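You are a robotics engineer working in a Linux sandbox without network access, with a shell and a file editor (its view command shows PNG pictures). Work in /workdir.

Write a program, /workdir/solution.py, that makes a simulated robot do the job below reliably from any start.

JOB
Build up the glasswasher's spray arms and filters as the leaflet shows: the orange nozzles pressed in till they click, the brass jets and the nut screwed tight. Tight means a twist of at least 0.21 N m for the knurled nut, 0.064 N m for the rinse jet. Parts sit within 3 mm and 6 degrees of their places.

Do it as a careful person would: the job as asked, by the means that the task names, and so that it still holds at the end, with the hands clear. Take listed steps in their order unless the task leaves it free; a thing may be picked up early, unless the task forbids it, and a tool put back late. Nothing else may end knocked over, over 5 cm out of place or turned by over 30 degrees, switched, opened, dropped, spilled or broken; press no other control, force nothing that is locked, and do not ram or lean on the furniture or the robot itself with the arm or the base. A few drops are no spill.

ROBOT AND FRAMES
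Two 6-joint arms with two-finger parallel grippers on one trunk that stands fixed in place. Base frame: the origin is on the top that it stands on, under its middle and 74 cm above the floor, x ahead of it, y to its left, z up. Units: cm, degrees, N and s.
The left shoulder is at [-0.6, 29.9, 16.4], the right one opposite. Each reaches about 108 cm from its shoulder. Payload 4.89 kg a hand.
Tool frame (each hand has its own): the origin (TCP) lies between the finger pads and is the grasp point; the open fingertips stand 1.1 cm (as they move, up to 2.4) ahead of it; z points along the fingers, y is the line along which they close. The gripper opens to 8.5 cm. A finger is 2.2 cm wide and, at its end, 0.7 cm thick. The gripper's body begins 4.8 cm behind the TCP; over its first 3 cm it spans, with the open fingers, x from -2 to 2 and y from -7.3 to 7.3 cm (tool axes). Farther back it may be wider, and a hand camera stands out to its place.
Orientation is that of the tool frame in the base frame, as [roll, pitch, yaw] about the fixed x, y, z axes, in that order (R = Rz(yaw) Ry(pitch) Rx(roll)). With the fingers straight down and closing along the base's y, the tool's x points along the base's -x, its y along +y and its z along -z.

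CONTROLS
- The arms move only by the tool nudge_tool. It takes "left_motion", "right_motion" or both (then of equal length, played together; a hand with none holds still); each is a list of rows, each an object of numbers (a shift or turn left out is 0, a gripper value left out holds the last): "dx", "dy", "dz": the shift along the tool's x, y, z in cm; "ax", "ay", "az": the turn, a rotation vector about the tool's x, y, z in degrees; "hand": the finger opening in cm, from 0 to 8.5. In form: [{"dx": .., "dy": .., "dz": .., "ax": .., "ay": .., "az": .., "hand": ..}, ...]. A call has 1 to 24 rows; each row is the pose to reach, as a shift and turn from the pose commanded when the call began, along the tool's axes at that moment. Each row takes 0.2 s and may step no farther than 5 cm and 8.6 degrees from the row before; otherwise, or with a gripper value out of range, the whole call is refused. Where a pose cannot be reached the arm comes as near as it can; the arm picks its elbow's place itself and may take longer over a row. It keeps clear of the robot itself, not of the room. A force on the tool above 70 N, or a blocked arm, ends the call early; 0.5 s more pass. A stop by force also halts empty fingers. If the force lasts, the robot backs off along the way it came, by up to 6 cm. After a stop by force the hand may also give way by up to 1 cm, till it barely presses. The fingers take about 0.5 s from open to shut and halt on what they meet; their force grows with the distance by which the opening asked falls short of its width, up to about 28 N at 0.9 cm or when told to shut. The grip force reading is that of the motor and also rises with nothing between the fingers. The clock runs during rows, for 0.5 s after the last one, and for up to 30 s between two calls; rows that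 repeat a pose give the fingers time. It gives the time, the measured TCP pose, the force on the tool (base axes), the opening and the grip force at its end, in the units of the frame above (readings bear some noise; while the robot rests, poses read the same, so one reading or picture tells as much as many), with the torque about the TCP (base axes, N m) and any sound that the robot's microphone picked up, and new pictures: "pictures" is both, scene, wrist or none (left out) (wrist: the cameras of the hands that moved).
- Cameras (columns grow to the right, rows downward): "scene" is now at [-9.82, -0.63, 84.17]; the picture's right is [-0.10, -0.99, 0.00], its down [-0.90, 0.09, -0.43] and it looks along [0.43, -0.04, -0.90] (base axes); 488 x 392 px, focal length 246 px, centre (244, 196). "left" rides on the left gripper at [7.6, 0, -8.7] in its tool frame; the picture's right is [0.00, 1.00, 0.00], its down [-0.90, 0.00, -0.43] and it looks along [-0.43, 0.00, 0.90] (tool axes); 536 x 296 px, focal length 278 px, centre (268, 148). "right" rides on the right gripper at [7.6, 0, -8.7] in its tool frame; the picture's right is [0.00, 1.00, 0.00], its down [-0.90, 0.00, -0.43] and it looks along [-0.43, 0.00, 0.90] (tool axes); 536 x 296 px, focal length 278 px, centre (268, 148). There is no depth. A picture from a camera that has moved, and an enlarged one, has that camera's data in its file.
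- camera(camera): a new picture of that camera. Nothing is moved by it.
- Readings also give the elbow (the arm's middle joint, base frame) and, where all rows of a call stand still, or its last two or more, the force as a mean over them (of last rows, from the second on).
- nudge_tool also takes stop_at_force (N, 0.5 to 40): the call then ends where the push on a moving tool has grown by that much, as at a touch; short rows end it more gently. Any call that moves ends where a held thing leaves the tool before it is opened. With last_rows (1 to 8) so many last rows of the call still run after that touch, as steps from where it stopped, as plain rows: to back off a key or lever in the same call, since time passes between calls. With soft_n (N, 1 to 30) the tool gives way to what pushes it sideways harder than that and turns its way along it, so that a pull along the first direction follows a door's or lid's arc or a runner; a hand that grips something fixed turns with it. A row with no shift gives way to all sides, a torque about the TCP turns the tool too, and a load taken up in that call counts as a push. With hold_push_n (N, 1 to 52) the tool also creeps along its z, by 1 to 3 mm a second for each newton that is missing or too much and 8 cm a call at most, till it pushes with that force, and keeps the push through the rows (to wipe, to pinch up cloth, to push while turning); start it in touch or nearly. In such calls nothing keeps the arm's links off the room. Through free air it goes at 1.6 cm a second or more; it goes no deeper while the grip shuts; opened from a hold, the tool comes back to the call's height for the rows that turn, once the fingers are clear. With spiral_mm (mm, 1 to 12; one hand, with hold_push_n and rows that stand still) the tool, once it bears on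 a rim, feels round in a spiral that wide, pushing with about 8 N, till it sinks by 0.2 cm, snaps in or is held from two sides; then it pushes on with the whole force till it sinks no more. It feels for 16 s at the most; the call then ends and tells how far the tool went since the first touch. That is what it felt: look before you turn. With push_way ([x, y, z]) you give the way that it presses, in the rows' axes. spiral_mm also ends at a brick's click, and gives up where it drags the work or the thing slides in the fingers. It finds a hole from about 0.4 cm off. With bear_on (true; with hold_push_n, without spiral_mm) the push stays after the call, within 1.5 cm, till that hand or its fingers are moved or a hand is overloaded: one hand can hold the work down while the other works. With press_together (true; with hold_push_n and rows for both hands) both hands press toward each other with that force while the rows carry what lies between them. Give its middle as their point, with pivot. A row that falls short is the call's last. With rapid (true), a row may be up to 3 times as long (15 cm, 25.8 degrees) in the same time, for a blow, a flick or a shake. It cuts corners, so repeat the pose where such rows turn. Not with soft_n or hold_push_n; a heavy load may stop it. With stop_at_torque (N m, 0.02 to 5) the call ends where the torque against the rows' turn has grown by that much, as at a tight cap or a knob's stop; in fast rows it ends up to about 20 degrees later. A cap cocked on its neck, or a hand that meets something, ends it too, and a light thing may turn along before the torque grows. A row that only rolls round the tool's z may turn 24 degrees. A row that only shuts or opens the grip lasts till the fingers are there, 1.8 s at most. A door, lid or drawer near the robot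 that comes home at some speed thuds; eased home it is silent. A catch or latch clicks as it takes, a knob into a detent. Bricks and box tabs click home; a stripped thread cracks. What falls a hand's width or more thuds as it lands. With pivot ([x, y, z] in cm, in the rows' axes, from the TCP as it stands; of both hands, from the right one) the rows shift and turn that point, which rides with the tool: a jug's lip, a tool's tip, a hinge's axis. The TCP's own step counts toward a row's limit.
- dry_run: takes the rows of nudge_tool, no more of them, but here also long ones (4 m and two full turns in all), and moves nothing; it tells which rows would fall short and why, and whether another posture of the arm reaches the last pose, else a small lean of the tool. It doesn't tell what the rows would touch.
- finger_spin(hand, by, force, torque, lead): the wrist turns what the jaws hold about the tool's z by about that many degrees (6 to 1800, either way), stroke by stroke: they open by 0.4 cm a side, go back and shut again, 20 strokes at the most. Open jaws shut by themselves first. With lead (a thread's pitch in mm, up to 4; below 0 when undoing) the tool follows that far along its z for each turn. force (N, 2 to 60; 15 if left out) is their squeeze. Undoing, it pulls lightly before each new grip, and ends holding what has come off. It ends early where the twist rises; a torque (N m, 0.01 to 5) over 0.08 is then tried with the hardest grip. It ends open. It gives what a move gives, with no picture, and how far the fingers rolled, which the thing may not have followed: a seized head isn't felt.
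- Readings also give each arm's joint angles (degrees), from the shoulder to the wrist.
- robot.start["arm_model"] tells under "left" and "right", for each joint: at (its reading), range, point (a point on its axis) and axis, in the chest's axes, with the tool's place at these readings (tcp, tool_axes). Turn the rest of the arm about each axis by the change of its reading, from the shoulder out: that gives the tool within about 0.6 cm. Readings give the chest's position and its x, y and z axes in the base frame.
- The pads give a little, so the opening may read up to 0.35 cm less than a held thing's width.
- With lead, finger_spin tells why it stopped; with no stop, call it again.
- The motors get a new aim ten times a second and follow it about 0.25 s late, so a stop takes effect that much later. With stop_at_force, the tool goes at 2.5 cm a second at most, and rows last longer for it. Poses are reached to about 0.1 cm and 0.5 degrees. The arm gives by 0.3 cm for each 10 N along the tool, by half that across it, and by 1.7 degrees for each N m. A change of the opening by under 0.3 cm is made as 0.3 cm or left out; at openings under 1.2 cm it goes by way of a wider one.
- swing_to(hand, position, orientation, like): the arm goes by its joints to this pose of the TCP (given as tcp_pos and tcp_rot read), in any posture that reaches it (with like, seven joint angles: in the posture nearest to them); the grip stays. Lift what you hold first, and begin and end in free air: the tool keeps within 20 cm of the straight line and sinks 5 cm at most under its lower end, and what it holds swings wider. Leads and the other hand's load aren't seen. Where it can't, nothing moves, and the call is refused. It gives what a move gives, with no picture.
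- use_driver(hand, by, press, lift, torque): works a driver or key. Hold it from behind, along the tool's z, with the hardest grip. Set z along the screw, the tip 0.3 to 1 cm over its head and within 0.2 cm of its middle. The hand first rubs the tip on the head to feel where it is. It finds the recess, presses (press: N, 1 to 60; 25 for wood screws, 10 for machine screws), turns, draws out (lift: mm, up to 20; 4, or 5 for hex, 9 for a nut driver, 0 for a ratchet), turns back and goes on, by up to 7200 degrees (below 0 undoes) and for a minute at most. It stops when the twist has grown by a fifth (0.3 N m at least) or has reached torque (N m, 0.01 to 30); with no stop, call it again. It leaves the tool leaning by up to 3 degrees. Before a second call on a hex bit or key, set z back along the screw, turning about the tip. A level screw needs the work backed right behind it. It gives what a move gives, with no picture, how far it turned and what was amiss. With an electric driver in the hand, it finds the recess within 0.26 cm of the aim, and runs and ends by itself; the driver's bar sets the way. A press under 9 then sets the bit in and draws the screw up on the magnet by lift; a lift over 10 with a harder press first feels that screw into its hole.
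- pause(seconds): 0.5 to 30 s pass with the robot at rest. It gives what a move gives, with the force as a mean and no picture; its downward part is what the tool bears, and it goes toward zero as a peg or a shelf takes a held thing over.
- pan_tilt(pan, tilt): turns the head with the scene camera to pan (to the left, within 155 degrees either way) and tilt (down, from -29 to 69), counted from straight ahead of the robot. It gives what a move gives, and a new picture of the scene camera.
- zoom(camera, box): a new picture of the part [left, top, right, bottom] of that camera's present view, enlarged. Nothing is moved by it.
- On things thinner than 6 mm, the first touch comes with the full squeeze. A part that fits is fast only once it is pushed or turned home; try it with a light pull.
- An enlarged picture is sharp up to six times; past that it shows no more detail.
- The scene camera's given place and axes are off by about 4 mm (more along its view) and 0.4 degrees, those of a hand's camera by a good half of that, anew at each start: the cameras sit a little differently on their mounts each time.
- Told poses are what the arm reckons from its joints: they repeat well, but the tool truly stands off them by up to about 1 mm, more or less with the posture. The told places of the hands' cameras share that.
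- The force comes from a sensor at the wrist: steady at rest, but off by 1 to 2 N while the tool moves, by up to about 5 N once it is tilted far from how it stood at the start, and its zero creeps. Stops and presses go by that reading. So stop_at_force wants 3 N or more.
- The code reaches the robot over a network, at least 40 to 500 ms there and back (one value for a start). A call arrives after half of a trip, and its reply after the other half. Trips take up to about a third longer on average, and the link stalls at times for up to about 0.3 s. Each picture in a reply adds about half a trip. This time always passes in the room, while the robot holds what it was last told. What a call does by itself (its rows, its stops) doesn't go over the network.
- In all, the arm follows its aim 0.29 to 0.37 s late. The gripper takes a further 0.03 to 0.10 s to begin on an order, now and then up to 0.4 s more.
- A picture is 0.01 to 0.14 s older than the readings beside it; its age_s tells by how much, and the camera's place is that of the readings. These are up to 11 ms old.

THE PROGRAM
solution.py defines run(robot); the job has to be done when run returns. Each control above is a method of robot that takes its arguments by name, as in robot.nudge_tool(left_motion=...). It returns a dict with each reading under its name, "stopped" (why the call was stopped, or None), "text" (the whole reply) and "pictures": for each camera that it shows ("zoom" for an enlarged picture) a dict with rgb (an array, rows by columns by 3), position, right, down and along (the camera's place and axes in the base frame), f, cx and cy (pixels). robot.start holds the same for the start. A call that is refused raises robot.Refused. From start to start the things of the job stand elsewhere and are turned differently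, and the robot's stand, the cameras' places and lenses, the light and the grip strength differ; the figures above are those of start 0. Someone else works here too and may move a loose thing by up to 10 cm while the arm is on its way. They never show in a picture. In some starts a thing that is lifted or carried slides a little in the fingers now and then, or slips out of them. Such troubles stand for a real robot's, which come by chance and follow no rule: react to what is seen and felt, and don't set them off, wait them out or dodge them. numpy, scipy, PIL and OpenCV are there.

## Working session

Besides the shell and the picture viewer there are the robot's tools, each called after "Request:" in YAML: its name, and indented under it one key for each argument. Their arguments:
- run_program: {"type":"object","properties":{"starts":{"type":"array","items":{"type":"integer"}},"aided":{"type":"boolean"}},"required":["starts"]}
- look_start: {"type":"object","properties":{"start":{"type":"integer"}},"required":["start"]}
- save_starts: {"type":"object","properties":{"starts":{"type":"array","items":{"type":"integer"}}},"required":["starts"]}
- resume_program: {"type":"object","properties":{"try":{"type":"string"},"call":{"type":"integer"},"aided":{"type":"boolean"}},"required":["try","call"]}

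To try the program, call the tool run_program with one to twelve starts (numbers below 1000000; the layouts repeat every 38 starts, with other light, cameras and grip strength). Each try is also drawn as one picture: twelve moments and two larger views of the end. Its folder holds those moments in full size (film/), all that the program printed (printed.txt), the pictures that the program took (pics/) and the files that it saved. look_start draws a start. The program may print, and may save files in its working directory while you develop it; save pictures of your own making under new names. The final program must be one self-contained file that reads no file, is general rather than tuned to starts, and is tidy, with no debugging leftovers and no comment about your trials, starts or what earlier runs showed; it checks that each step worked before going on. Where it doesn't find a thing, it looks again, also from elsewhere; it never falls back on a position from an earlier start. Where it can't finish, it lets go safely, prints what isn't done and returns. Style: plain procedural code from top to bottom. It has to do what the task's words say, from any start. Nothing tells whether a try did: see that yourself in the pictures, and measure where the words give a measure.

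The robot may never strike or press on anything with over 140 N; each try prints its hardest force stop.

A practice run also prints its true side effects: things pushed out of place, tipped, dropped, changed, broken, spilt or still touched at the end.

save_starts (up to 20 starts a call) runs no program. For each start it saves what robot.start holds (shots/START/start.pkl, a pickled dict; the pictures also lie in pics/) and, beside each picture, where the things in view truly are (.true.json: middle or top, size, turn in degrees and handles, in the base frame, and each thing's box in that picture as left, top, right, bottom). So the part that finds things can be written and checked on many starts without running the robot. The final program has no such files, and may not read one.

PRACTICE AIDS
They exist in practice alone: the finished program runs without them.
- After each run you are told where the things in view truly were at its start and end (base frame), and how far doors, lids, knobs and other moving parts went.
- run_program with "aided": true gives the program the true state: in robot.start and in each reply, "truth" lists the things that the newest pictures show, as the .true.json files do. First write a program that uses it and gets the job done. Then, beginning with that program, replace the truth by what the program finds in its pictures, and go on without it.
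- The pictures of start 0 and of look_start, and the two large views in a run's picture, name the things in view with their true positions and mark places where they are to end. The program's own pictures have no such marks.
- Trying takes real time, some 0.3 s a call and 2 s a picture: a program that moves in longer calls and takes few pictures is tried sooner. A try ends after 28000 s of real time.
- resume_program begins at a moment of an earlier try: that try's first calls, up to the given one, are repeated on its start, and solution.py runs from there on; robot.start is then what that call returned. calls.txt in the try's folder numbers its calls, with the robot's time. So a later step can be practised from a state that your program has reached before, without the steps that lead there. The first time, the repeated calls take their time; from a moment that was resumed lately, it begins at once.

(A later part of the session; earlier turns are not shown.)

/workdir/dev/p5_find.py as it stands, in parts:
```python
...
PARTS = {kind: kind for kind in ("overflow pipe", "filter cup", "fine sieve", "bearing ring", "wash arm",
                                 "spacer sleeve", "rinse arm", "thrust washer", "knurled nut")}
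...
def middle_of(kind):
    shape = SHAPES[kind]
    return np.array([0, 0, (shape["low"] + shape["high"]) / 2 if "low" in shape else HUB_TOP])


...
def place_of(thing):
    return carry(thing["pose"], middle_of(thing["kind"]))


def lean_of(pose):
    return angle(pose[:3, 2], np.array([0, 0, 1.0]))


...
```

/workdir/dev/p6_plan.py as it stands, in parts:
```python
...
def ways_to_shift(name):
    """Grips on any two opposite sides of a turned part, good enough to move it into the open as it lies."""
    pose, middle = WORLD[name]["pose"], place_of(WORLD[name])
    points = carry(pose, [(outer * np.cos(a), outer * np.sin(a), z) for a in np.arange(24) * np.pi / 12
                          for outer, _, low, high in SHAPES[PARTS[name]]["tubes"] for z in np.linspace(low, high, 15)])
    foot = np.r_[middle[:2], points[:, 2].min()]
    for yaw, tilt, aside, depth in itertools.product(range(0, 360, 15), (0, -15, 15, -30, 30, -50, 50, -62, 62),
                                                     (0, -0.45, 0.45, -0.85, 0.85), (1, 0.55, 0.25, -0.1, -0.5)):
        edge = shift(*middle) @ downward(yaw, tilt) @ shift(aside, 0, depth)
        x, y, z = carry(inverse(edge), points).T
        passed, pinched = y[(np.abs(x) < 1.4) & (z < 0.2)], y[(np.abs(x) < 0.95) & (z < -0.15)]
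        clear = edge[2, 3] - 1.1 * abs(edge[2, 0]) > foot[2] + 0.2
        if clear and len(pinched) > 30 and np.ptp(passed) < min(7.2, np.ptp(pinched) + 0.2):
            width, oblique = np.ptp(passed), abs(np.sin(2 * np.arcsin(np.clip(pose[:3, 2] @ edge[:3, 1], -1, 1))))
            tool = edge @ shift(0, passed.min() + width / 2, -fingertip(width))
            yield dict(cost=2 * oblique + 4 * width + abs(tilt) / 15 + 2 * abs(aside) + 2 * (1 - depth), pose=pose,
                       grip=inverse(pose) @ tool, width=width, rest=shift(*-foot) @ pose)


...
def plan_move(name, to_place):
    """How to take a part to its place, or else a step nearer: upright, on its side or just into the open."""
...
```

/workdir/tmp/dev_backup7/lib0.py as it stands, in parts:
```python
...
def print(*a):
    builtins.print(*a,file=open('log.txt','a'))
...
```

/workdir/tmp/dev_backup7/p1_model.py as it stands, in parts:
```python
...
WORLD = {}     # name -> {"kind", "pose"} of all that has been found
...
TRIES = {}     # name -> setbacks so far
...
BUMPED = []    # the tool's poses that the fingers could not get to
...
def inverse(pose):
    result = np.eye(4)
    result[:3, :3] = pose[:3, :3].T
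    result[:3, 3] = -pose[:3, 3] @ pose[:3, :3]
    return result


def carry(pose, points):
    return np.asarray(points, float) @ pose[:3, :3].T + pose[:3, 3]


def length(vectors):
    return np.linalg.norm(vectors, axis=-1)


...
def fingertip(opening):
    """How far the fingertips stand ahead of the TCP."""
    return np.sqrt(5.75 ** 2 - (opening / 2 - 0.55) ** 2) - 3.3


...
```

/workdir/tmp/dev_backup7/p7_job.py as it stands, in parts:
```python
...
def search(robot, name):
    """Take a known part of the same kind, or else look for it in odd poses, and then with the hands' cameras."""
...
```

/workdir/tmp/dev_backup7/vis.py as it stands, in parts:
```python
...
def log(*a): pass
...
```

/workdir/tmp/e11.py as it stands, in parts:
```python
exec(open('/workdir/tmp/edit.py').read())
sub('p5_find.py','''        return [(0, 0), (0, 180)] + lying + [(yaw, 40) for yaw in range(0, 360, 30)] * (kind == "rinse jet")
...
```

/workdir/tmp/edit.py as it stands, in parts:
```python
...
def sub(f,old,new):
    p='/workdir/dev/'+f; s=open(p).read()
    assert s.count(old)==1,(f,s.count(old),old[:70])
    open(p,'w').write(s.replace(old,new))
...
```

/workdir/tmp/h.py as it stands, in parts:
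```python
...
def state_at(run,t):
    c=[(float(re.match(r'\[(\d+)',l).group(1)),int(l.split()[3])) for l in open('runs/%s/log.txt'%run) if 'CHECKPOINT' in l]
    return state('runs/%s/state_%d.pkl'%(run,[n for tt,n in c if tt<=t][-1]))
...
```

```bash
cd /workdir; cat dev/p5_find.py
```

```text
# ---------------------------------------------------------------- finding things

PARTS = {kind: kind for kind in ("overflow pipe", "filter cup", "fine sieve", "bearing ring", "wash arm",
                                 "spacer sleeve", "rinse arm", "thrust washer", "knurled nut")}
PARTS.update({"wash nozzle %d" % (i + 1): "wash nozzle" for i in range(6)})
PARTS.update({"rinse jet %d" % (i + 1): "rinse jet" for i in range(4)})
TWO_SIDED = ("overflow pipe", "bearing ring", "spacer sleeve", "thrust washer")
ARMS = ("wash arm", "rinse arm")
FLAT_RINGS = ("bearing ring", "thrust washer", "knurled nut")


def middle_of(kind):
    shape = SHAPES[kind]
    return np.array([0, 0, (shape["low"] + shape["high"]) / 2 if "low" in shape else HUB_TOP])


def size_of(kind):
    shape = SHAPES[kind]
    return np.hypot(shape["radius"], (shape["high"] - shape["low"]) / 2) if "tubes" in shape else 12.3


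def solids_of(names):
    return [solid for name in names for solid in placed(SHAPES[WORLD[name]["kind"]]["solids"], WORLD[name]["pose"])]


def place_of(thing):
    return carry(thing["pose"], middle_of(thing["kind"]))


def lean_of(pose):
    return angle(pose[:3, 2], np.array([0, 0, 1.0]))


def floor_at(points):
    """The height of the table, the board or the plate under points."""
    points = np.asarray(points, float)
    heights = np.zeros(points.shape[:-1])
    for name, half, top in (("board", (14, 36), BOARD_TOP), ("plate", (9, 14), PLATE_TOP)):
        if name in WORLD:
            over = (np.abs(carry(inverse(WORLD[name]["pose"]), points)[..., :2]) < half).all(-1)
            heights = np.where(over, WORLD[name]["pose"][2, 3] + top, heights)
    return heights


def resting(kind, yaw, lean):
    """A part's pose at rest on the plane z = 0, with its middle over the origin."""
    pose = turn("z", yaw) @ turn("y", lean) @ shift(*-middle_of(kind))
    if kind in ARMS and lean == 90:
        return shift(z=SHAPES[kind]["radius"]) @ pose @ turn("z", 90)
    if "tubes" not in SHAPES[kind]:
        return shift(z=middle_of(kind)[2]) @ pose
    corners = [(x, 0, z) for outer, _, low, high in SHAPES[kind]["tubes"] for z in (low, high) for x in (-outer, outer)]
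    return shift(z=-carry(pose, corners)[:, 2].min()) @ pose


def settled(kind, pose):
    """A pose made exact where the part plainly rests flat; a part that is alike at both ends points up."""
    if kind not in PARTS.values():
        return pose
    middle = carry(pose, middle_of(kind))
    if kind in TWO_SIDED and pose[2, 2] < 0:
        pose = pose @ shift(z=SHAPES[kind]["high"]) @ turn("x", 180)
    for lean in (0, 90, 180):
        yaw = heading(pose[:3, 2] if lean == 90 else pose[:3, 0])
        flat = shift(*middle[:2], floor_at(middle)) @ resting(kind, yaw, lean)
        if abs(lean_of(pose) - lean) < 5 and length(carry(flat, middle_of(kind)) - middle) < 0.4:
            return flat
    return pose


def on_the_level(pose, sideways, yaw):
    """The spread of a twist that keeps a thing's height and lean."""
    return np.r_[sideways * np.sqrt(1.0001 - pose[2, :3] ** 2), yaw * np.abs(pose[2, :3])]


def ways_to_rest(kind, toppled):
    """The headings and leans in which a part is looked for."""
    if kind == "plate":
        return [(yaw, 0) for yaw in np.arange(0, 360, 2.5)]
    if kind in ARMS:
        return [(yaw, 0) for yaw in np.arange(0, 180, 2.5)] + [(yaw, 90) for yaw in np.arange(0, 360, 2.5)] * toppled
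    lying = [(yaw, 109 if kind == "fine sieve" else 90) for yaw in range(0, 360, 18)]
    if kind in ("wash nozzle", "rinse jet"):
        leans = [40] * (kind == "rinse jet") + [135] * toppled
        return [(0, 0), (0, 180)] + lying + [(yaw, lean) for lean in leans for yaw in range(0, 360, 30)]
    leaning = [(yaw, lean) for lean in (20, 42) for yaw in range(0, 360, 45)] * (kind != "overflow pipe")
    return [(0, 0)] + leaning + (lying + [(0, 180)]) * (toppled or kind == "spacer sleeve")


def ways_to_lean(kind):
    """Headings and leans that cover the ways in which a part may lean on something."""
    if "holes" in SHAPES[kind]:
        return [(yaw, lean) for lean in range(3, 45, 6) for yaw in range(0, 360, 4)]
    step = min(25, 45 / size_of(kind))
    return [(yaw, lean) for lean in np.arange(0, 91 if kind in TWO_SIDED else 181, step)
            for yaw in np.arange(0, 360, step / (np.sin(np.radians(lean)) + 0.01))]


def rescaled(view, factor):
    rgb = cv2.resize(smoothed(view, max(0.3, 0.4 / factor)), None, fx=factor, fy=factor)
    return dict(view, rgb=rgb, f=view["f"] * factor, centre=(view["centre"] + 0.5) * factor - 0.5, cache={})


def direction_maps(view, kind, border):
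    """How much each pixel looks like an inner edge, or like the outline, for 16 directions of its normal."""
    image = smoothed(view, 0.8)
    level = cv2.blur(image.mean(2), (7, 7)) + 30
    shade = cv2.GaussianBlur(tint(kind, image).astype("f4"), (0, 0), 0.6)
    slopes, rises = ([cv2.Sobel(one, -1, *order) / 4 for order in ((1, 0), (0, 1))] for one in (image, shade))
    maps = np.zeros((32, *np.add(level.shape, 2 * border)), "f2")
    inside = maps[:, border:-border, border:-border]
    for i in range(8):
        c, s = float(np.cos(i * np.pi / 8)), float(np.sin(i * np.pi / 8))
        across, along = (length(a * slopes[0] + b * slopes[1]) / level for a, b in ((c, s), (-s, c)))
        inner = cv2.GaussianBlur(across / (across + 0.15) - 0.7 * along / (along + 0.15), (0, 0), 0.8)
        rise = c * rises[0] + s * rises[1]
        rise = cv2.GaussianBlur(0.5 * rise / (np.abs(rise) + 0.2), (0, 0), 0.8)
        inside[i] = inside[i + 8] = 0.6 * inner
        inside[i + 16], inside[i + 24] = inner - rise, inner + rise
    return maps


def likely_pixels(view, kind, scale):
    """Where the middle of this kind of thing may be, by colour or by darkness."""
    image = smoothed(view, 0.8)
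    if kind in HUES:
        return cv2.GaussianBlur(tint(kind, image), (0, 0), 0.6 * scale) > 0.15
    square = np.ones((int(6 * scale),) * 2, "u1")
    if kind == "bearing ring":
        ratio = (cv2.morphologyEx(image.min(2), cv2.MORPH_OPEN, square) + 5) / (image.min(2) + 5)
        return cv2.GaussianBlur(ratio, (0, 0), scale) < 0.93
    ratio = (image.max(2) + 5) / (cv2.morphologyEx(image.max(2), cv2.MORPH_CLOSE, square) + 5)
    if kind == "overflow pipe" or (kind in ARMS and kind in TRIES):
        return ratio > 0
    return cv2.GaussianBlur(ratio, (0, 0), (0.3 if kind in ARMS else 0.8) * scale) < 0.8


def in_sight(view, points):
    """Which points lie on the table with nothing big, no finger and no part that is in its place before them."""
    big = ROOM[1:] + view.get("blockers", []) + solids_of({"leaflet"} & set(WORLD))
    big += placed([TRAY], WORLD["board"]["pose"]) + [upper_arm(hand, PARKED)[2] for hand in SIDE]
    eye = eye_pose(view)
    rays = eye[:3, 3] - points
    low, high = np.transpose(TABLE)
    shown = ((points[:, :2] > low) & (points[:, :2] < high)).all(1)
    for solids, depth, reaches in ((big, 0.9, np.arange(11) ** 1.7), (solids_of(SEATED), 0, range(16))):
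        for reach in reaches if solids else ():
            shown &= distances(points + np.minimum(1, reach / length(rays))[:, None] * rays, packed(solids)) > -depth
    if view["camera"] in SIDE:
        shown &= -rays @ eye[:3, 1] < 0.28 * length(rays)
        for reach in np.arange(7, 15, 0.5):
            shown &= distances(eye[:3, 3] - reach * rays / length(rays)[:, None], packed(view["blockers"])) > 0.2
    return shown


def changes(view, earlier):
    """The points of the table at which two pictures from the head differ."""
    points = np.mgrid[slice(*TABLE[0], 0.5), slice(*TABLE[1], 0.5), 0:1].reshape(3, -1).T
    points[:, 2] = floor_at(points) + 0.8
    now, then = (cv2.remap(smoothed(one, 3), project(one, points)[None].astype("f4"), None, cv2.INTER_LINEAR)[0]
                 for one in (view, earlier))
    ratios = np.log((now + 15) / (then + 15))
    return points[length(ratios - np.median(ratios, 0)) > 0.25]


def brightness(view, points):
    """How bright a picture is close round each point, as a share of how bright it is in all."""
    image, angles = smoothed(view, 1).max(2) + 10, np.arange(12) * np.pi / 6
    circle = 1.25 * np.c_[np.cos(angles), np.sin(angles)] @ eye_pose(view)[:3, :2].T
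    columns, rows = project(view, points[:, None] + circle).T
    return np.median(ndimage.map_coordinates(image, (rows, columns), order=0, mode="nearest"), 0) / np.median(image)


def credit(view, kind, points):
    """How far a match at each point is believed: less where none is expected, least where one was refuted."""
    factors = 1 - 0.5 * ramp(brightness(view, points), 0.62, 0.9) if kind in DARK else np.ones(len(points))
    if "expected" in view:
        factors[view["expected"].query(points[:, :2])[0] > 0.8] = 0.85
    for point in [point for other, point in REFUTED if other == kind]:
        factors[length((points - point)[:, :2]) < 1.5] *= 0 if view["camera"] == "scene" else 0.9
    return factors


def steadiness(kind, pose):
    """Less than one for a ring on its rim: it seldom stays so, and many shadows look like it."""
    on_rim = abs(lean_of(pose) - 90) < 30
    return 0.78 if on_rim and kind in FLAT_RINGS else 0.9 if on_rim and kind == "spacer sleeve" else 1.0


def elbow_room(kind, pose, others):
    """Less than one for a loose part that would reach into the plate or into one of these parts."""
    balls = moved_balls(pose, part_balls(kind))
    return 1 - 0.5 * ramp(-distances(balls[:, :3], packed(solids_of(["plate", *others]))).min(), 0.2, 0.6)


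def candidates(view, kind, ways, count, near=None):
    """The poses at which a kind's edges match a picture best; near is (point, radius) to search only there."""
    reference = np.array([33.0, 0, 0]) if near is None else near[0]
    scale = 14 if kind in ("wash nozzle", "rinse jet") else 10 if "tubes" in SHAPES[kind] else 6
    view = rescaled(view, scale / pixel_scale(view, shift(*reference)))
    rows, columns = np.nonzero(likely_pixels(view, kind, scale)[::2, ::2])
    pixels = np.c_[columns, rows] * 2
    rise = middle_of(kind)[2] - SHAPES[kind].get("low", 0)
    floors = floor_at(at_height(view, pixels, BOARD_TOP + rise))
    if reference[2] - size_of(kind) > floor_at(reference) + 0.3:
        floors[:] = reference[2] - rise
    points = at_height(view, pixels, floors[:, None] + rise)
    allowed = np.ones(len(points), bool) if near is None else length((points - near[0])[:, :2]) < near[1]
    allowed[allowed] = in_sight(view, points[allowed])
    pixels, points, floors = pixels[allowed], points[allowed], floors[allowed]
    factors = credit(view, kind, points)
    maps = direction_maps(view, kind, 120)
    cell_size = length(eye_pose(view)[:3, 3] - reference) / (6 if scale > 6 else 3)
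    cells = np.rint((points - reference)[:, :2] / cell_size) @ (1, 100)
    found = []
    for cell in np.unique(cells):
        own = np.flatnonzero(cells == cell)
        centre = points[own].mean(0)
        for yaw, lean in ways:
            rest = resting(kind, yaw, lean)
            lift = carry(rest, middle_of(kind))[2]
            pose = shift(*centre[:2], floors[own].mean()) @ rest
            _, edge, normals, flags = seen_edges(dict(view, blockers=[]), kind, pose, anywhere=True)
            few = slice(None, None, len(edge) // 70 + 1)
            offsets = np.rint(edge - project(view, carry(pose, middle_of(kind))))[few].astype(int).clip(-119, 119) + 120
            layers = np.rint(np.arctan2(normals[:, 1], normals[:, 0]) * 8 / np.pi).astype(int) % 16 + 16 * flags
            scores = maps[layers[few], pixels[own, 1:] + offsets[:, 1], pixels[own, :1] + offsets[:, 0]]
            scores = scores.mean(1, "f4") * factors[own] * steadiness(kind, pose)
            for _ in range(3):
                best = own[scores.argmax()]
                spot = at_height(view, pixels[best], floors[best] + lift)
                found.append((scores.max(), shift(*spot[:2], floors[best]) @ rest))
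                scores[length(pixels[own] - pixels[best]) < scale] = -1
    chosen = []
    for score, pose in sorted(found, key=lambda pair: -pair[0]):
        same = [other for other in chosen
                if length((carry(pose, middle_of(kind)) - carry(other, middle_of(kind)))[:2]) < 1]
        if score > 0.05 and len(chosen) < count and len(same) < (3 if near is None else 6) and all(
                angle(pose[:3, 2], other[:3, 2]) > 30 for other in same):
            chosen.append(pose)
    return chosen


def freedom(kind, sideways, upward, lean):
    """The spread of a part's twist: turned parts have no turn of their own."""
    if "tubes" in SHAPES[kind]:
        return [sideways, sideways, max(sideways, upward), lean, lean, 0]
    return [sideways, sideways, upward, lean / 3, lean / 5, 2 * sideways + 0.5]


def find_board(view):
    rows, columns = np.nonzero(cv2.GaussianBlur(tint("board", smoothed(view, 2)), (0, 0), 2)[::3, ::3] > 0.3)
    points = at_height(view, np.c_[columns, rows] * 3, BOARD_TOP)[:, :2]
    blue = np.histogram2d(*points.T, bins=(np.arange(0, 71), np.arange(-60, 61)))[0] > 3
    covered = ndimage.uniform_filter(blue.astype(float), (28, 72), mode="constant")
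    if covered.max() < 0.25:
        raise Setback("the parts board is not to be seen")
    middle = np.argwhere(covered > covered.max() - 0.005).mean(0) - (0, 60)
    (x, y), _, yaw = cv2.minAreaRect(points[(np.abs(points - middle) < (17, 39)).all(1)].astype("f4"))
    pose = fit([view], "board", shift(x, y) @ turn("z", (yaw + 45) % 90 - 45), [1, 1, 0.3, 0, 0, 1], 2)[0]
    pose[2, 3] = 0
    WORLD["board"] = dict(kind="board", pose=pose)


def find_leaflet(view):
    pose = WORLD["board"]["pose"] @ shift(26)
    for offsets, reach in (([(x, y) for x in (-4, 0, 4) for y in range(-15, 16, 3)], 3),
                           ([(x, 0) for x in np.arange(-3, 3.1, 0.5)], 0.7)):
        fits = [fit([view, view["whole"]], "leaflet", pose @ shift(*offset), [reach / 2] * 2 + [0, 0, 0, 2], reach)
                for offset in offsets]
        pose = max(fits, key=lambda one: one[2])[0]
    WORLD["leaflet"] = dict(kind="leaflet", pose=pose)


def find_plate(view):
    guesses = candidates(view, "plate", ways_to_rest("plate", False), 3, (WORLD["board"]["pose"][:3, 3], 24))
    found = sightings(view, "plate", guesses)
    if not found or found[0][0] < 0.4:
        raise Setback("the sump plate is not to be seen")
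    pose = found[0][1]
    WORLD["plate"] = dict(kind="plate", pose=shift(*pose[:2, 3], BOARD_TOP) @ turn("z", heading(pose[:3, 0])))


def sightings(view, kind, guesses):
    """Guessed poses fitted to the picture, as (match, pose), the best first."""
    fits = [fit([view], kind, pose, freedom(kind, 0.2, 0.2, 6), 0.5) for pose in guesses]
    return sorted(((match, settled(kind, pose)) for pose, match, _ in fits), key=lambda pair: -pair[0])


def in_line(view, place, others):
    """Whether a place is seen in the same direction as one of the others."""
    ray = eye_pose(view)[:3, 3] - place
    return any(length(np.cross(ray, other - place)) < 1.1 * length(ray) for other in others)


def assign(view, wanted, near=None):
    """Find the wanted parts in a picture, none of them where a known part is, and note them."""
    taken = [place_of(thing) for name, thing in WORLD.items() if name not in wanted and name in PARTS]
    spots, best = [], {}
    for kind in sorted({PARTS[name] for name in wanted}):
        names = [name for name in PARTS if PARTS[name] == kind]
        guesses = candidates(view, kind, ways_to_rest(kind, any(map(TRIES.get, names))), 14 + 2 * len(names), near)
        guesses += [WORLD[name]["pose"] for name in names if name in wanted and name in WORLD]
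        for match, pose in sightings(view, kind, guesses):
            place = carry(pose, middle_of(kind))
            match *= elbow_room(kind, pose, SEATED)
            match *= (match > 0.68) * credit(view, kind, place[None])[0] * steadiness(kind, pose)
            if match > 0.5 and not in_line(view, place, taken):
                if not any(length((place - spot)[:2]) < 1.3 for spot in spots):
                    spots.append(place)
                best.setdefault((kind, np.argmin([length((place - spot)[:2]) for spot in spots])), (match, pose))
    matches = np.array([[best.get((PARTS[name], i), (0,))[0] for i in range(len(spots))] for name in wanted])
    for name in wanted:
        WORLD.pop(name, None)
    for row, column in zip(*linear_sum_assignment(matches ** 3, maximize=True)):
        if matches[row, column]:
            WORLD[wanted[row]] = dict(kind=PARTS[wanted[row]], pose=best[PARTS[wanted[row]], column][1])
            WORLD[wanted[row]]["match"] = matches[row, column]  #D


def lowered(view, name, pose):
    """A part's pose moved along the line of sight to the lowest place where it is in view and has room."""
    middle, pack = carry(pose, middle_of(PARTS[name])), packed(solids_of(set(WORLD) - {name}) + ROOM[:1])
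    ray = eye_pose(view)[:3, 3] - middle
    steps = ray / ray[2] * (np.arange(0.4, 20, 0.1)[:, None] - middle[2])
    balls = moved_balls(pose, part_balls(PARTS[name]))
    gaps = distances((balls[:, :3] + steps[:, None]).reshape(-1, 3), pack).reshape(len(steps), -1) - balls[:, 3] / 1.5
    return shift(*steps[np.argmax((gaps.min(1) > -0.15) & in_sight(view, middle + steps))]) @ pose


def hunches(view, name):
    """Poses in which a part may be leaning on other things or lying on top of them, the likeliest first."""
    kind, found, chosen = PARTS[name], [], []
    known = [place_of(thing) for thing in WORLD.values() if thing["kind"] == kind]
    for near in (None, (carry(WORLD["plate"]["pose"], (0, 0, 9.5)), 16)):
        for _, pose in sightings(view, kind, candidates(view, kind, ways_to_lean(kind), 24, near)):
            pose, match, _ = fit([view], kind, lowered(view, name, pose), freedom(kind, 0.2, 0.2, 10), 0.5)
            place = carry(pose, middle_of(kind))
            if match > 0.6 and not in_line(view, place, known):
                found.append((match * credit(view, kind, place[None])[0], place, pose))
    for _, place, pose in sorted(found, key=lambda one: -one[0]):
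        if all(length(place - carry(other, middle_of(kind))) > 1.2 for other in chosen):
            chosen.append(pose)
    return chosen


def neighbours(name, point, within=10):
    """The solids of the other things near a point."""
    skipped = [name, "leaflet"] + [held for held, _ in HELD.values()]
    solids = solids_of(other for other in WORLD if other not in skipped) + ROOM[4:6]
    return [solid for solid in solids if distances(point[None], packed([solid]))[0] < within]


def measure(views, name):
    """A part's pose from close pictures, and the share of its edges that the worse of them shows."""
    thing = WORLD[name]
    kind, place = thing["kind"], place_of(thing)
    blockers = [solid for solid in neighbours(name, place) if solid[1][0] > 2 or solid[1][2] > 1.5]
    ways = ways_to_rest(kind, True)
    guesses = [thing["pose"]] + [pose for view in views for pose in candidates(view, kind, ways, 4, (place, 1.3))]
    fits = []
    for _ in range(3):
        for reach in (0.9, 0.5):
            fits += [fit(views, kind, guess, freedom(kind, 0.4 * reach, 0.5 * reach, 9 * reach), reach, blockers)
                     for guess in guesses]
            best = [pose for pose, _, _ in sorted(fits, key=lambda one: -one[2])[:3]]
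            guesses = best + [pose @ shift(z=height) @ turn("x", 180) for pose in best
                              for height in {SHAPES[kind]["high"], 2 * middle_of(kind)[2]}]
        pose, match, _ = fit(views, kind, best[0], freedom(kind, 0.1, 0.1, 3), 0.25, blockers)
        if match > 0.75:
            break
        middle = shift(*carry(pose, middle_of(kind))) @ turn("z", RANDOM.uniform(0, 360))
        guesses = [middle @ turn("z", yaw) @ turn("y", lean) @ shift(*-middle_of(kind))
                   for yaw, lean in (*ways, *RANDOM.permutation(ways_to_lean(kind))[:15])]
        if kind in ARMS:
            guesses = [thing["pose"] @ from_twist(RANDOM.normal(0, (1, 0.3, 1, 10, 4, 1))) for _ in range(20)]
    return settled(kind, pose), match
```

```bash
cd /workdir; cat tmp/h.py; cat tmp/q.py; ls runs/047_start25 runs/047_start25/pics | head -30; head -30 runs/047_start25/calls.txt; ls tmp/case_*
```

```text
exec(open('/workdir/dev/vis.py').read()); exec(open('dev/p6_plan.py').read()); exec(open('dev/p7_job.py').read())
def zooms(run):
    calls=[l.split() for l in open('runs/%s/calls.txt'%run)]; T=[float(c[1]) for c in calls if c[3] in('zoom','pan_tilt')]
    fs=sorted([f for f in glob.glob('runs/%s/pics/*.json'%run) if 'true' not in f and not f.split('/')[-1].startswith('000')],key=lambda f:int(f.split('/')[-1].split('_')[0]))
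    assert len(T)==len(fs),(len(T),len(fs)); return np.array(T),fs
def tool_at(run,t):
    T,fs=zooms(run); i=np.flatnonzero(T<=t+.6)[-1]; j=json.load(open(fs[i])); j['rgb']=np.zeros((2,2,3)); return as_view(j,'x')['told']@inverse(CAMERA),fs[i]
def state_at(run,t):
    c=[(float(re.match(r'\[(\d+)',l).group(1)),int(l.split()[3])) for l in open('runs/%s/log.txt'%run) if 'CHECKPOINT' in l]
    return state('runs/%s/state_%d.pkl'%(run,[n for tt,n in c if tt<=t][-1]))
def report(hand,tool,op):
    q=joints_for(hand,tool); arm,upper=arm_balls(hand,q); hb=hand_balls(op); g=moved_balls(tool,hb); F=arm_frames(hand,q)
    S={n:solids_of([n]) for n in WORLD}; S.update({'room%d'%i:[s] for i,s in enumerate(ROOM)}); S['oarm']=arm_balls(OTHER[hand],PARKED)[1]; S['tray']=placed([TRAY],WORLD['board']['pose'])
    out=[]
    for n,s in S.items():
        for tag,B in (('arm',arm),('hand',g)):
            d=distances(B[:,:3],packed(s))-B[:,3]; i=d.argmin(); out.append((round(float(d[i]),1),n,tag,int(i) if tag=='arm' else rd(hb[i],1)))
    print('  q',rd(q,0),'tcp',rd(tool[:3,3],1),'z',rd(tool[:3,2]),'x',rd(tool[:3,0]),'elbow',rd(F[1][:3,3],1),'wrist',rd(F[2][:3,3],1)); print('    ',[o for o in sorted(out,key=lambda o:o[0]) if o[2]=='arm'][:3],[o for o in sorted(out,key=lambda o:o[0]) if o[2]=='hand' and o[3][3]>1][:3])
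if __name__=='__main__':
  for run,t in (('030_start0',1210),('030_start0',1257),('030_start3',556),('030_start3',1114),('030_start16',1615)):
    state_at(run,t); tool,f=tool_at(run,t); print(run,t,f); report('right',tool@shift(z=4.5),2.8)
  for run,t,d in (('030_start11',2498,2.4),('030_start18',1017,2.5)):
    state_at(run,t); tool,f=tool_at(run,t); print(run,t,f); report('right',shift(z=-d)@tool,1.7)
import sys; ARG=sys.argv[1:]; sys.argv=sys.argv[:1]
exec(open('tmp/p.py').read())
def why(hand,tool,op,without):
    q=joints_for(hand,tool)
    if q is None: return 'reach'
    hb=hand_balls(op); g=moved_balls(tool,hb); arm=forearm_balls(hand,q)
    S={n:solids_of([n]) for n in WORLD if n!=without}; S.update({'room%d'%i:[s] for i,s in enumerate(ROOM)}); S['oarm']=upper_arm(OTHER[hand],PARKED,3); S['tray']=placed([TRAY],WORLD['board']['pose']); S['own']=upper_arm(hand,q,1.4)
    out=[]
    for n,s in S.items():
        for tag,B in (('arm',arm),('hand',g)):
            if n=='own' and tag=='arm': continue
            d=distances(B[:,:3],packed(s))-B[:,3]; i=d.argmin(); out.append((round(float(d[i]),1),n,tag,int(i) if tag=='arm' else tuple(rd(hb[i],1))))
    return min(out)
if __name__=='__main__':
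  from collections import Counter
  for s,target in ((16,'wash nozzle 2'),(8,'wash nozzle 3')):
    load(s)
    for n in ORDER:
        if n==target: break
        WORLD[n]['pose']=seat_of(n)
    m=plan_move(n,True); WORLD[n]['pose']=m['goal']; print(s,n,rd(place_of(WORLD[n])),rd(m['goal'][:3,2]),[rd(p,0) for c,p in free_spots(n)])
    C=Counter(); ok=[]
    for way in ways_to_hold(n,0):
        for hand in SIDE:
            w=why(hand,way['pose']@way['grip'],way['width']+1.2,n)
            if w=='reach' or w[0]<0.03: C[hand,w if w=='reach' else w[1:]]+=1
            else: ok.append((hand,way))
    print(C.most_common(8),len(ok))
    for hand,way in ok[:3]:
        C=Counter()
        for c,spot in free_spots(n):
            for spin in range(0,360,15):
                w=why(hand,shift(*spot)@turn('z',spin)@way['rest']@way['grip'],way['width']+.5,n)
                C['ok' if w!='reach' and w[0]>.03 else w if w=='reach' else w[1:]]+=1
        print(hand,rd(180-lean_of(way['grip'])),C.most_common(6))
runs/047_start25:
calls.txt
film
film.png
pics
printed.txt
solution.py

runs/047_start25/pics:
000_left.json
000_left.png
000_right.json
000_right.png
000_scene.json
000_scene.png
007_scene.json
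007_scene.png
008_zoom.json
008_zoom.png
009_zoom.json
009_zoom.png
010_zoom.json
010_zoom.png
011_zoom.json
011_zoom.png
012_zoom.json
012_zoom.png
013_zoom.json
013_zoom.png
014_zoom.json
1 1.9 s nudge_tool
2 3.9 s nudge_tool
3 8.6 s nudge_tool
4 13.6 s nudge_tool
5 15.1 s pan_tilt
6 15.7 s zoom
7 16.4 s zoom
8 17.1 s zoom
9 17.8 s zoom
10 18.4 s zoom
11 19.1 s zoom
12 19.7 s zoom
13 20.4 s zoom
14 21.0 s zoom
15 21.6 s zoom
16 22.3 s zoom
17 22.9 s zoom
18 37.4 s nudge_tool
19 38.8 s nudge_tool
20 39.2 s zoom
21 42.5 s nudge_tool
22 42.8 s zoom
23 46.5 s nudge_tool
24 46.9 s zoom
25 49.9 s nudge_tool
26 50.3 s zoom
27 52.8 s nudge_tool
28 53.1 s zoom
29 56.4 s nudge_tool
30 56.8 s zoom
tmp/case_040_start47.pkl
tmp/case_040_start48.pkl
tmp/case_040_start50.pkl
tmp/case_040_start53.pkl
tmp/case_043_start53.pkl
```

```bash
cd /workdir; cat dev/vis.py | head -46; cat tmp/p.py | head -30; grep -l "fingers missed" runs/0{35,40,41,42,43}_start*/log.txt 2>/dev/null; grep -h -B6 "fingers missed" runs/0{41,42,43}_start*/log.txt | grep -E "PLAN|missed|located|shut|again" | cut -c1-200 | head -60
```

```text
import sys,glob,os
os.chdir('/workdir')
for f in ('p1_model','dbg','p2_motion','p3_camera','p4_vision','p5_find'):
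    if os.path.exists('dev/%s.py'%f): exec(compile(open('dev/%s.py'%f).read(),f,'exec'))
from PIL import Image
def log(*a): pass
def big(o):
    if isinstance(o,dict): return {k:(v.astype('f4') if k=='rgb' else big(v)) for k,v in o.items()}
    if isinstance(o,list): return [big(v) for v in o]
    return o
def loadp(f): return big(pickle.load(open(f,'rb')))
def data(s): return loadp('runs/015_start%d/data.pkl'%s)
STARTS=[0,3,5,6,7,8,11,13,16,17]
def tr(D,name): return [t for t in D['truth'] if t['name']==name]
def overlay(view,items,k=1,crop=None,gamma=1):
    im=(np.clip(view['rgb']/255,0,1)**gamma*255).astype('u1'); im=cv2.resize(im,None,fx=k,fy=k,interpolation=cv2.INTER_CUBIC)
    for kind,pose in items:
        _,px,n,fl=seen_edges(view,kind,pose,view.get('blockers',[]))
        for p,f in zip(px,fl): cv2.circle(im,tuple(np.rint(((p+.5)*k-.5)*16).astype(int).tolist()),14,(0,255,0) if f else (255,0,255),-1,cv2.LINE_AA,4)
    return im
def sheet(ims,cols,name='tmp/m.png',scale=1):
    h=max(i.shape[0] for i in ims); w=max(i.shape[1] for i in ims); R=(len(ims)+cols-1)//cols
    W=np.zeros((h*R,w*cols,3),'u1')
    for k,i in enumerate(ims): W[k//cols*h:k//cols*h+i.shape[0],k%cols*w:k%cols*w+i.shape[1]]=i
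    if scale!=1: W=cv2.resize(W,None,fx=scale,fy=scale,interpolation=cv2.INTER_AREA)
    Image.fromarray(W).save(name)
def whole_of(s,sc):
    f=sorted(glob.glob('runs/015_start%d/pics/*scene.png'%s))[-1]
    return dict(rgb=np.array(Image.open(f).convert('RGB'),'f4'),told=sc['told'],camera='scene',f=sc['f']/6,centre=np.array([243.5,195.5]))
def pic(run,n,cam):
    f=glob.glob('runs/%s*/pics/%03d_*.png'%(run,n))[0]; j=json.load(open(f[:-4]+'.json')); j['rgb']=np.array(Image.open(f).convert('RGB'))
    return as_view(j,cam)
def state(f):
    S=pickle.load(open(f,'rb'))
    for k in('WORLD','LENS','AIM','HELD','TRIES','READ','SEATED','DONE'): globals()[k].clear(); globals()[k].update(S.get(k,()))
    return S
class Replay:
    """serves saved scene pictures of a run, starting at the nth whole scene picture"""
    def __init__(s,run,nth):
        fs=sorted(glob.glob('runs/%s/pics/*.png'%run),key=lambda f:int(f.split('/')[-1].split('_')[0])); i=[k for k,f in enumerate(fs) if f.endswith('_scene.png') and not f.split('/')[-1].startswith('000')][nth]; s.fs=fs[i:]
    def nxt(s):
        f=s.fs.pop(0); j=json.load(open(f[:-4]+'.json')); j['rgb']=np.array(Image.open(f).convert('RGB')); return j
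    def pan_tilt(s,**k): return dict(pictures=dict(scene=s.nxt()))
    def zoom(s,**k): return dict(pictures=dict(zoom=s.nxt()))
def mosaic(run,nth):
    global park; p=park; park=lambda *a:None; v=overview(Replay(run,nth)); park=p; return v
exec(open('/workdir/dev/vis.py').read()); exec(open('dev/p6_plan.py').read()); exec(open('dev/p7_job.py').read())
def load(s):
    if os.path.exists('tmp/world%d.pkl'%s): W,L=pickle.load(open('tmp/world%d.pkl'%s,'rb'))
    else:
        fs=sorted(glob.glob('runs/*_start%d/state_*.pkl'%s),key=lambda f:(-int(f[5:8]),int(f.split('_')[-1][:-4]))); W=pickle.load(open(fs[0],'rb'))['WORLD']
    WORLD.clear(); WORLD.update(W); SEATED.clear()
for s in map(int,sys.argv[1:]):
    load(s); out=[]; T0=time.time()
    for n in ORDER:
        if n not in WORLD: continue
        o='%s(%.0f,%.0f;%.0f)'%(n.split()[1][:4],*place_of(WORLD[n])[:2],lean_of(WORLD[n]['pose'])); odd=False
        for k in range(4):
            t0=time.time()
            m=plan_move(n,True)
            if not m: o+=' FAIL'; odd=True; break
            o+=' %s%.0f/%.0f:%.1f%s'%(m['hand'][0],np.degrees(np.arctan2(m['grip'][0,2],-m['grip'][2,2])),180-lean_of(m['pose']@m['grip']),m['cost'],'[%.0fs]'%(time.time()-t0) if time.time()-t0>6 else '')
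            odd|=m['cost']>6 or k>0
            WORLD[n]['pose']=m['goal']
            if m['final']: break
        WORLD[n]['pose']=seat_of(n)
        if odd: out.append(o)
    print(s,'%.0fs'%(time.time()-T0),' | '.join(out),flush=True)
runs/040_start48/log.txt
runs/041_start39/log.txt
runs/041_start41/log.txt
runs/041_start55/log.txt
runs/042_start43/log.txt
runs/043_start45/log.txt
runs/043_start49/log.txt
runs/043_start53/log.txt
[390] located wash nozzle 1 [25.44, -15.71, 1.99] 90.0 0.92
[390] PLAN wash nozzle 1 left [29.84, -24.19, 1.99] lean 90.0 slant 0.0 0.0 spare 1.2 cost 4.63
[399] again [-0.0, -0.04, -0.04, -0.1, 0.0, 0.0] 0.91
[405] SETBACK wash nozzle 1 the fingers missed the wash nozzle 
[509] located wash nozzle 1 [14.94, 11.01, 0.8] 90.0 0.9
[509] PLAN wash nozzle 1 right [25.59, 21.23, 1.99] lean 90.0 slant 0.0 0.0 spare 0.6 cost 7.83
[522] again [-0.01, -0.02, 0.03, 0.41, 0.04, 0.0] 0.93
[530] SETBACK wash nozzle 1 the fingers missed the wash nozzle 
[639] again [-0.01, 0.01, -0.09, 0.03, 0.08, 0.0] 0.89
[685] located wash nozzle 2 [33.09, -14.86, 2.34] 0.0 0.87
[685] PLAN wash nozzle 2 right final lean 0.0 slant 0.0 0.0 spare 1.2 cost 1.16
[689] again [0.0, 0.03, 0.0, -0.0, 0.01, 0.0] 0.9
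[695] SETBACK wash nozzle 2 the fingers missed the wash nozzle 
[413] located wash nozzle 1 [11.17, -7.79, 0.8] 90.0 0.93
[413] PLAN wash nozzle 1 right [30.22, -30.12, 2.0] lean 90.0 slant 30.0 30.0 spare 1.2 cost 11.88 width 1.6
[436] again [-0.0, -0.1, 0.08, -0.12, -0.03, 0.0] 0.94
[442]   shut 0.0
[442] SETBACK wash nozzle 1 the fingers missed the wash nozzle 
[1694] located wash nozzle 5 [15.56, 2.98, 1.07] 106.46 0.86
[1694] PLAN wash nozzle 5 left [25.61, 16.71, 2.35] lean 106.0 slant 15.0 15.0 spare 1.2 cost 19.62 width 2.63
[1713] again [-0.01, 0.09, -0.03, 0.28, -0.02, -0.0] 0.9
[1719]   shut 0.0
[1719] SETBACK wash nozzle 5 the fingers missed the wash nozzle 
[531]   shut 1.6
[558] located wash nozzle 1 [31.62, -19.11, 1.99] 90.0 0.92
[558] PLAN wash nozzle 1 right [31.5, -19.5, 2.09] lean 0.0 slant 40.0 50.0 spare 1.2 cost 3.98 width 1.6
[574] again [0.0, 0.1, 0.11, 0.05, 0.04, 0.0] 0.87
[580]   shut 0.0
[580] SETBACK wash nozzle 1 the fingers missed the wash nozzle 
[1180] located wash nozzle 3 [18.49, -16.53, 1.99] 90.0 0.96
[1180] PLAN wash nozzle 3 left [30.12, -42.22, 0.8] lean 90.0 slant 15.0 15.0 spare 1.2 cost 11.28 width 1.57
[1188] again [-0.01, -0.02, -0.01, -0.03, 0.06, 0.0] 0.95
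[1194]   shut 0.0
[1194] SETBACK wash nozzle 3 the fingers missed the wash nozzle 
[1648] located wash nozzle 4 [18.82, -16.62, 1.99] 90.0 0.92
[1648] PLAN wash nozzle 4 left [31.67, -30.18, 1.99] lean 90.0 slant 15.0 15.0 spare 1.2 cost 11.02 width 1.55
[1656] again [-0.01, -0.0, -0.05, -0.22, 0.05, -0.0] 0.94
[1662]   shut 0.0
[1662] SETBACK wash nozzle 4 the fingers missed the wash nozzle 
[1697] located wash nozzle 4 [18.89, -16.5, 1.99] 90.0 0.93
[1697] PLAN wash nozzle 4 left [28.5, -42.25, 0.8] lean 90.0 slant 15.0 15.0 spare 1.2 cost 11.87 width 1.55
[1712] again [-0.0, -0.01, -0.2, 0.38, 0.0, 0.0] 0.93
[1719]   shut 0.0
[1719] SETBACK wash nozzle 4 the fingers missed the wash nozzle 
[1759] located wash nozzle 4 [19.11, -16.69, 1.99] 90.0 0.88
[1759] PLAN wash nozzle 4 left [31.63, -33.22, 1.99] lean 90.0 slant 15.0 15.0 spare 1.2 cost 12.03 width 1.55
[1768] again [-0.01, -0.01, -0.07, -0.76, 0.06, 0.0] 0.95
[1774]   shut 0.0
[1774] SETBACK wash nozzle 4 the fingers missed the wash nozzle 
[243] located filter cup [39.0, -25.13, 3.09] 0.0 0.92
[243] PLAN filter cup left final lean 0.0 slant 0.0 0.0 spare 1.2 cost 0.79 width 4.8
[251] again [0.03, -0.03, 0.02, -0.0, 0.0, 0.0] 0.92
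[257]   shut 0.0
[257] SETBACK filter cup the fingers missed the filter cup 
```

```bash
cd /workdir; python3 - <<'E'
import glob,re,collections
C=collections.defaultdict(lambda:[0,0,0])
for f in sorted(glob.glob('runs/04[0-6]_start*/log.txt')):
    cur=None
    for l in open(f):
        m=re.search(r'PLAN (.*?) (left|right) (final|\[.*\]) lean (\S+) slant (\S+) (\S+) spare (\S+) cost (\S+) width (\S+)',l)
        if m:
            kind=re.sub(r' \d','',m[1]); shiftway=float(m[8])>6.3 and m[3]!='final' and m[5]==m[6]
            cur=(kind,float(m[9]),'shift' if shiftway else 'hold', float(m[5]) if shiftway else '')
        elif cur and '  shut' in l:
            C[cur][0 if float(l.split()[-1])>0.35 else 1]+=1; cur=None
        elif cur and 'short by' in l: C[cur][2]+=1; cur=None
for k in sorted(C,key=str): print(k,C[k])
E
```

```text
('bearing ring', 4.2, 'hold', '') [13, 0, 0]
('bearing ring', 4.2, 'shift', 60.0) [1, 0, 0]
('filter cup', 4.8, 'hold', '') [16, 1, 0]
('fine sieve', 1.3, 'hold', '') [17, 0, 0]
('fine sieve', 1.31, 'shift', 0.0) [1, 0, 0]
('fine sieve', 1.42, 'shift', 0.0) [1, 0, 0]
('knurled nut', 3.12, 'hold', '') [38, 0, 0]
('overflow pipe', 2.4, 'hold', '') [13, 0, 0]
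('rinse arm', 2.4, 'hold', '') [10, 0, 0]
('rinse jet', 1.74, 'hold', '') [63, 0, 0]
('rinse jet', 1.74, 'shift', 30.0) [1, 0, 0]
('rinse jet', 1.76, 'shift', 0.0) [1, 0, 0]
('rinse jet', 1.79, 'shift', 0.0) [0, 0, 1]
('rinse jet', 1.81, 'shift', 15.0) [1, 0, 0]
('rinse jet', 1.87, 'shift', 0.0) [2, 0, 0]
('rinse jet', 1.88, 'shift', 0.0) [1, 0, 0]
('rinse jet', 2.07, 'shift', 0.0) [1, 0, 0]
('rinse jet', 2.27, 'shift', 0.0) [1, 0, 0]
('spacer sleeve', 3.29, 'hold', '') [11, 0, 0]
('thrust washer', 2.8, 'hold', '') [12, 0, 0]
('wash arm', 2.4, 'hold', '') [1, 0, 0]
('wash arm', 3.0, 'hold', '') [15, 0, 0]
('wash nozzle', 1.55, 'shift', 15.0) [0, 3, 0]
('wash nozzle', 1.57, 'shift', 15.0) [0, 1, 0]
('wash nozzle', 1.6, 'hold', '') [157, 1, 0]
('wash nozzle', 1.6, 'shift', 30.0) [0, 1, 0]
('wash nozzle', 1.61, 'shift', 0.0) [1, 0, 0]
('wash nozzle', 1.61, 'shift', 30.0) [2, 0, 0]
('wash nozzle', 1.63, 'shift', 0.0) [3, 0, 0]
('wash nozzle', 1.63, 'shift', 15.0) [2, 0, 0]
('wash nozzle', 1.64, 'shift', 0.0) [1, 0, 0]
('wash nozzle', 1.65, 'shift', 0.0) [2, 0, 0]
('wash nozzle', 1.66, 'shift', 0.0) [2, 0, 0]
('wash nozzle', 1.67, 'shift', 0.0) [1, 0, 0]
('wash nozzle', 1.68, 'shift', 0.0) [4, 0, 0]
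('wash nozzle', 1.69, 'shift', 0.0) [2, 0, 0]
('wash nozzle', 1.7, 'shift', 0.0) [3, 0, 0]
('wash nozzle', 1.71, 'shift', 15.0) [2, 0, 0]
('wash nozzle', 1.72, 'shift', 0.0) [1, 0, 0]
('wash nozzle', 1.72, 'shift', 15.0) [1, 0, 0]
('wash nozzle', 1.74, 'shift', 0.0) [4, 0, 0]
('wash nozzle', 1.75, 'shift', 0.0) [1, 0, 0]
('wash nozzle', 1.77, 'shift', 0.0) [2, 0, 0]
('wash nozzle', 1.78, 'shift', 0.0) [1, 0, 0]
('wash nozzle', 1.83, 'shift', 0.0) [1, 0, 0]
('wash nozzle', 1.86, 'shift', 15.0) [1, 0, 0]
('wash nozzle', 1.99, 'shift', 0.0) [1, 0, 0]
('wash nozzle', 2.3, 'shift', 30.0) [1, 0, 0]
('wash nozzle', 2.33, 'shift', 0.0) [1, 0, 0]
('wash nozzle', 2.34, 'shift', 15.0) [1, 0, 0]
('wash nozzle', 2.38, 'shift', 0.0) [1, 0, 0]
('wash nozzle', 2.39, 'shift', 0.0) [1, 0, 0]
('wash nozzle', 2.4, 'shift', 0.0) [1, 0, 0]
('wash nozzle', 2.45, 'shift', 15.0) [1, 0, 0]
('wash nozzle', 2.52, 'shift', 0.0) [1, 0, 0]
('wash nozzle', 2.55, 'shift', 0.0) [1, 0, 0]
('wash nozzle', 2.56, 'shift', 0.0) [1, 0, 2]
('wash nozzle', 2.57, 'shift', 0.0) [0, 0, 1]
('wash nozzle', 2.6, 'shift', 0.0) [1, 0, 0]
('wash nozzle', 2.61, 'shift', 0.0) [1, 0, 0]
('wash nozzle', 2.63, 'shift', 0.0) [2, 0, 0]
('wash nozzle', 2.63, 'shift', 15.0) [0, 1, 0]
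('wash nozzle', 2.64, 'shift', 0.0) [1, 0, 0]
```

```bash
cd /workdir; cp -r dev tmp/dev_backup8; cat > tmp/w.py <<'E'
__name__='x'
exec(open('/workdir/tmp/h.py').read())
for run,t,name,at in (('043_start53',1648,'wash nozzle 4',0),('043_start53',1180,'wash nozzle 3',0),('041_start39',413,'wash nozzle 1',0),('042_start43',413,'wash nozzle 1',0),('043_start45',413,'wash nozzle 1',0)):
    try: state_at(run,t)
    except Exception as e: print(run,e); continue
    L=[l for l in open('runs/%s/log.txt'%run) if l.startswith('[%d] located'%t)]
    if not L: continue
    p=np.array(eval(re.search(r'(\[[^\[]*,.*\])',L[0]).group(1)))
    other=min([n for n in WORLD if PARTS.get(n)=='wash nozzle'],key=lambda n:length(place_of(WORLD[n])-p))
    print(run,L[0].strip(),other,rd(place_of(WORLD[other])),rd(lean_of(WORLD[other]['pose'])))
    name=other; TRIES.clear(); BUMPED.clear()
    for k in range(3):
        m=plan_move(name,True)
        if not m: print('  FAIL'); break
        print('  %s slant %.0f w %.2f spare %.1f cost %.1f'%(m['hand'],180-lean_of(m['pose']@m['grip']),m['width'],m['spare'],m['cost']),' middle in tips',rd(carry(inverse(m['grip']),middle_of(PARTS[name]))-(0,0,fingertip(m['width']))),'axis',rd(inverse(m['grip'])[:3,2]))
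        BUMPED.extend([m['pose']@m['grip']]*2)
E
python tmp/w.py
python - <<'E'
exec(open('/workdir/tmp/edit.py').read())
sub('dev/p6_plan.py','''        passed, pinched = y[(np.abs(x) < 1.4) & (z < 0.2)], y[(np.abs(x) < 0.95) & (z < -0.15)]
''','''        passed, pinched = y[(np.abs(x) < 1.4) & (z < 0.2)], y[(np.abs(x) < 0.95) & (z < -0.15)]
''')
E
```

```text
042_start43 [413] located wash nozzle 1 [11.17, -7.79, 0.8] 90.0 0.93 wash nozzle 1 [11.05, -7.78, 0.8] 90.0
  left slant 0 w 1.85 spare 1.2 cost 11.9  middle in tips [-0.45, -0.09, -0.55] axis [0.98, 0.2, -0.0]
  left slant 0 w 1.85 spare 1.2 cost 12.1  middle in tips [-0.85, -0.09, -0.55] axis [0.98, 0.2, -0.0]
  left slant 0 w 1.85 spare 1.2 cost 12.2  middle in tips [0.0, -0.09, -0.55] axis [0.98, 0.2, -0.0]Traceback (most recent call last):
  File "<stdin>", line 2, in <module>
  File "<string>", line 3, in sub
FileNotFoundError: [Errno 2] No such file or directory: '/workdir/dev/dev/p6_plan.py'
```

```bash
cd /workdir; cat tmp/edit.py; grep -n -B3 -A1 "fingers missed" runs/043_start53/log.txt runs/042_start43/log.txt runs/041_start55/log.txt| cut -c1-170 | head -40;  grep -l "1180\] located wash nozzle 3" runs/04*/log.txt;  grep -l "1648\] located wash nozzle 4" runs/04*/log.txt
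```

```text
import sys
def sub(f,old,new):
    p='/workdir/dev/'+f; s=open(p).read()
    assert s.count(old)==1,(f,s.count(old),old[:70])
    open(p,'w').write(s.replace(old,new))
def subfn(f,name,new):
    "replace a whole top-level function"
    import re
    p='/workdir/dev/'+f; s=open(p).read()
    m=re.search(r'^def %s\(.*?(?=^\S|\Z)'%name,s[:],re.S|re.M)
    start=s.index('def %s('%name); rest=s[start:]; n=re.search(r'\n\n\n?(?=\S)',rest); end=start+(n.start() if n else len(rest.rstrip('\n')))
    open(p,'w').write(s[:start]+new.strip('\n')+s[end:])
runs/043_start53/log.txt-21-[243] PLAN filter cup left final lean 0.0 slant 0.0 0.0 spare 1.2 cost 0.79 width 4.8
runs/043_start53/log.txt-22-[251] again [0.03, -0.03, 0.02, -0.0, 0.0, 0.0] 0.92
runs/043_start53/log.txt-23-[257]   shut 0.0
runs/043_start53/log.txt:24:[257] SETBACK filter cup the fingers missed the filter cup 
runs/043_start53/log.txt-25-[266] survey plate [-0.01, 0.0, -0.0, -0.0, 0.0, -0.03] 0.87
--
runs/042_start43/log.txt-54-[413] PLAN wash nozzle 1 right [30.22, -30.12, 2.0] lean 90.0 slant 30.0 30.0 spare 1.2 cost 11.88 width 1.6
runs/042_start43/log.txt-55-[436] again [-0.0, -0.1, 0.08, -0.12, -0.03, 0.0] 0.94
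runs/042_start43/log.txt-56-[442]   shut 0.0
runs/042_start43/log.txt:57:[442] SETBACK wash nozzle 1 the fingers missed the wash nozzle 
runs/042_start43/log.txt-58-[450] survey plate [0.07, 0.12, 0.0, 0.0, 0.0, 0.02] 0.78
--
runs/041_start55/log.txt-80-[685] located wash nozzle 2 [33.09, -14.86, 2.34] 0.0 0.87
runs/041_start55/log.txt-81-[685] PLAN wash nozzle 2 right final lean 0.0 slant 0.0 0.0 spare 1.2 cost 1.16
runs/041_start55/log.txt-82-[689] again [0.0, 0.03, 0.0, -0.0, 0.01, 0.0] 0.9
runs/041_start55/log.txt:83:[695] SETBACK wash nozzle 2 the fingers missed the wash nozzle 
runs/041_start55/log.txt-84-[703] survey plate [-0.06, -0.05, 0.0, -0.0, 0.0, 0.05] 0.82
runs/043_start45/log.txt
runs/043_start49/log.txt
runs/043_start49/log.txt
```

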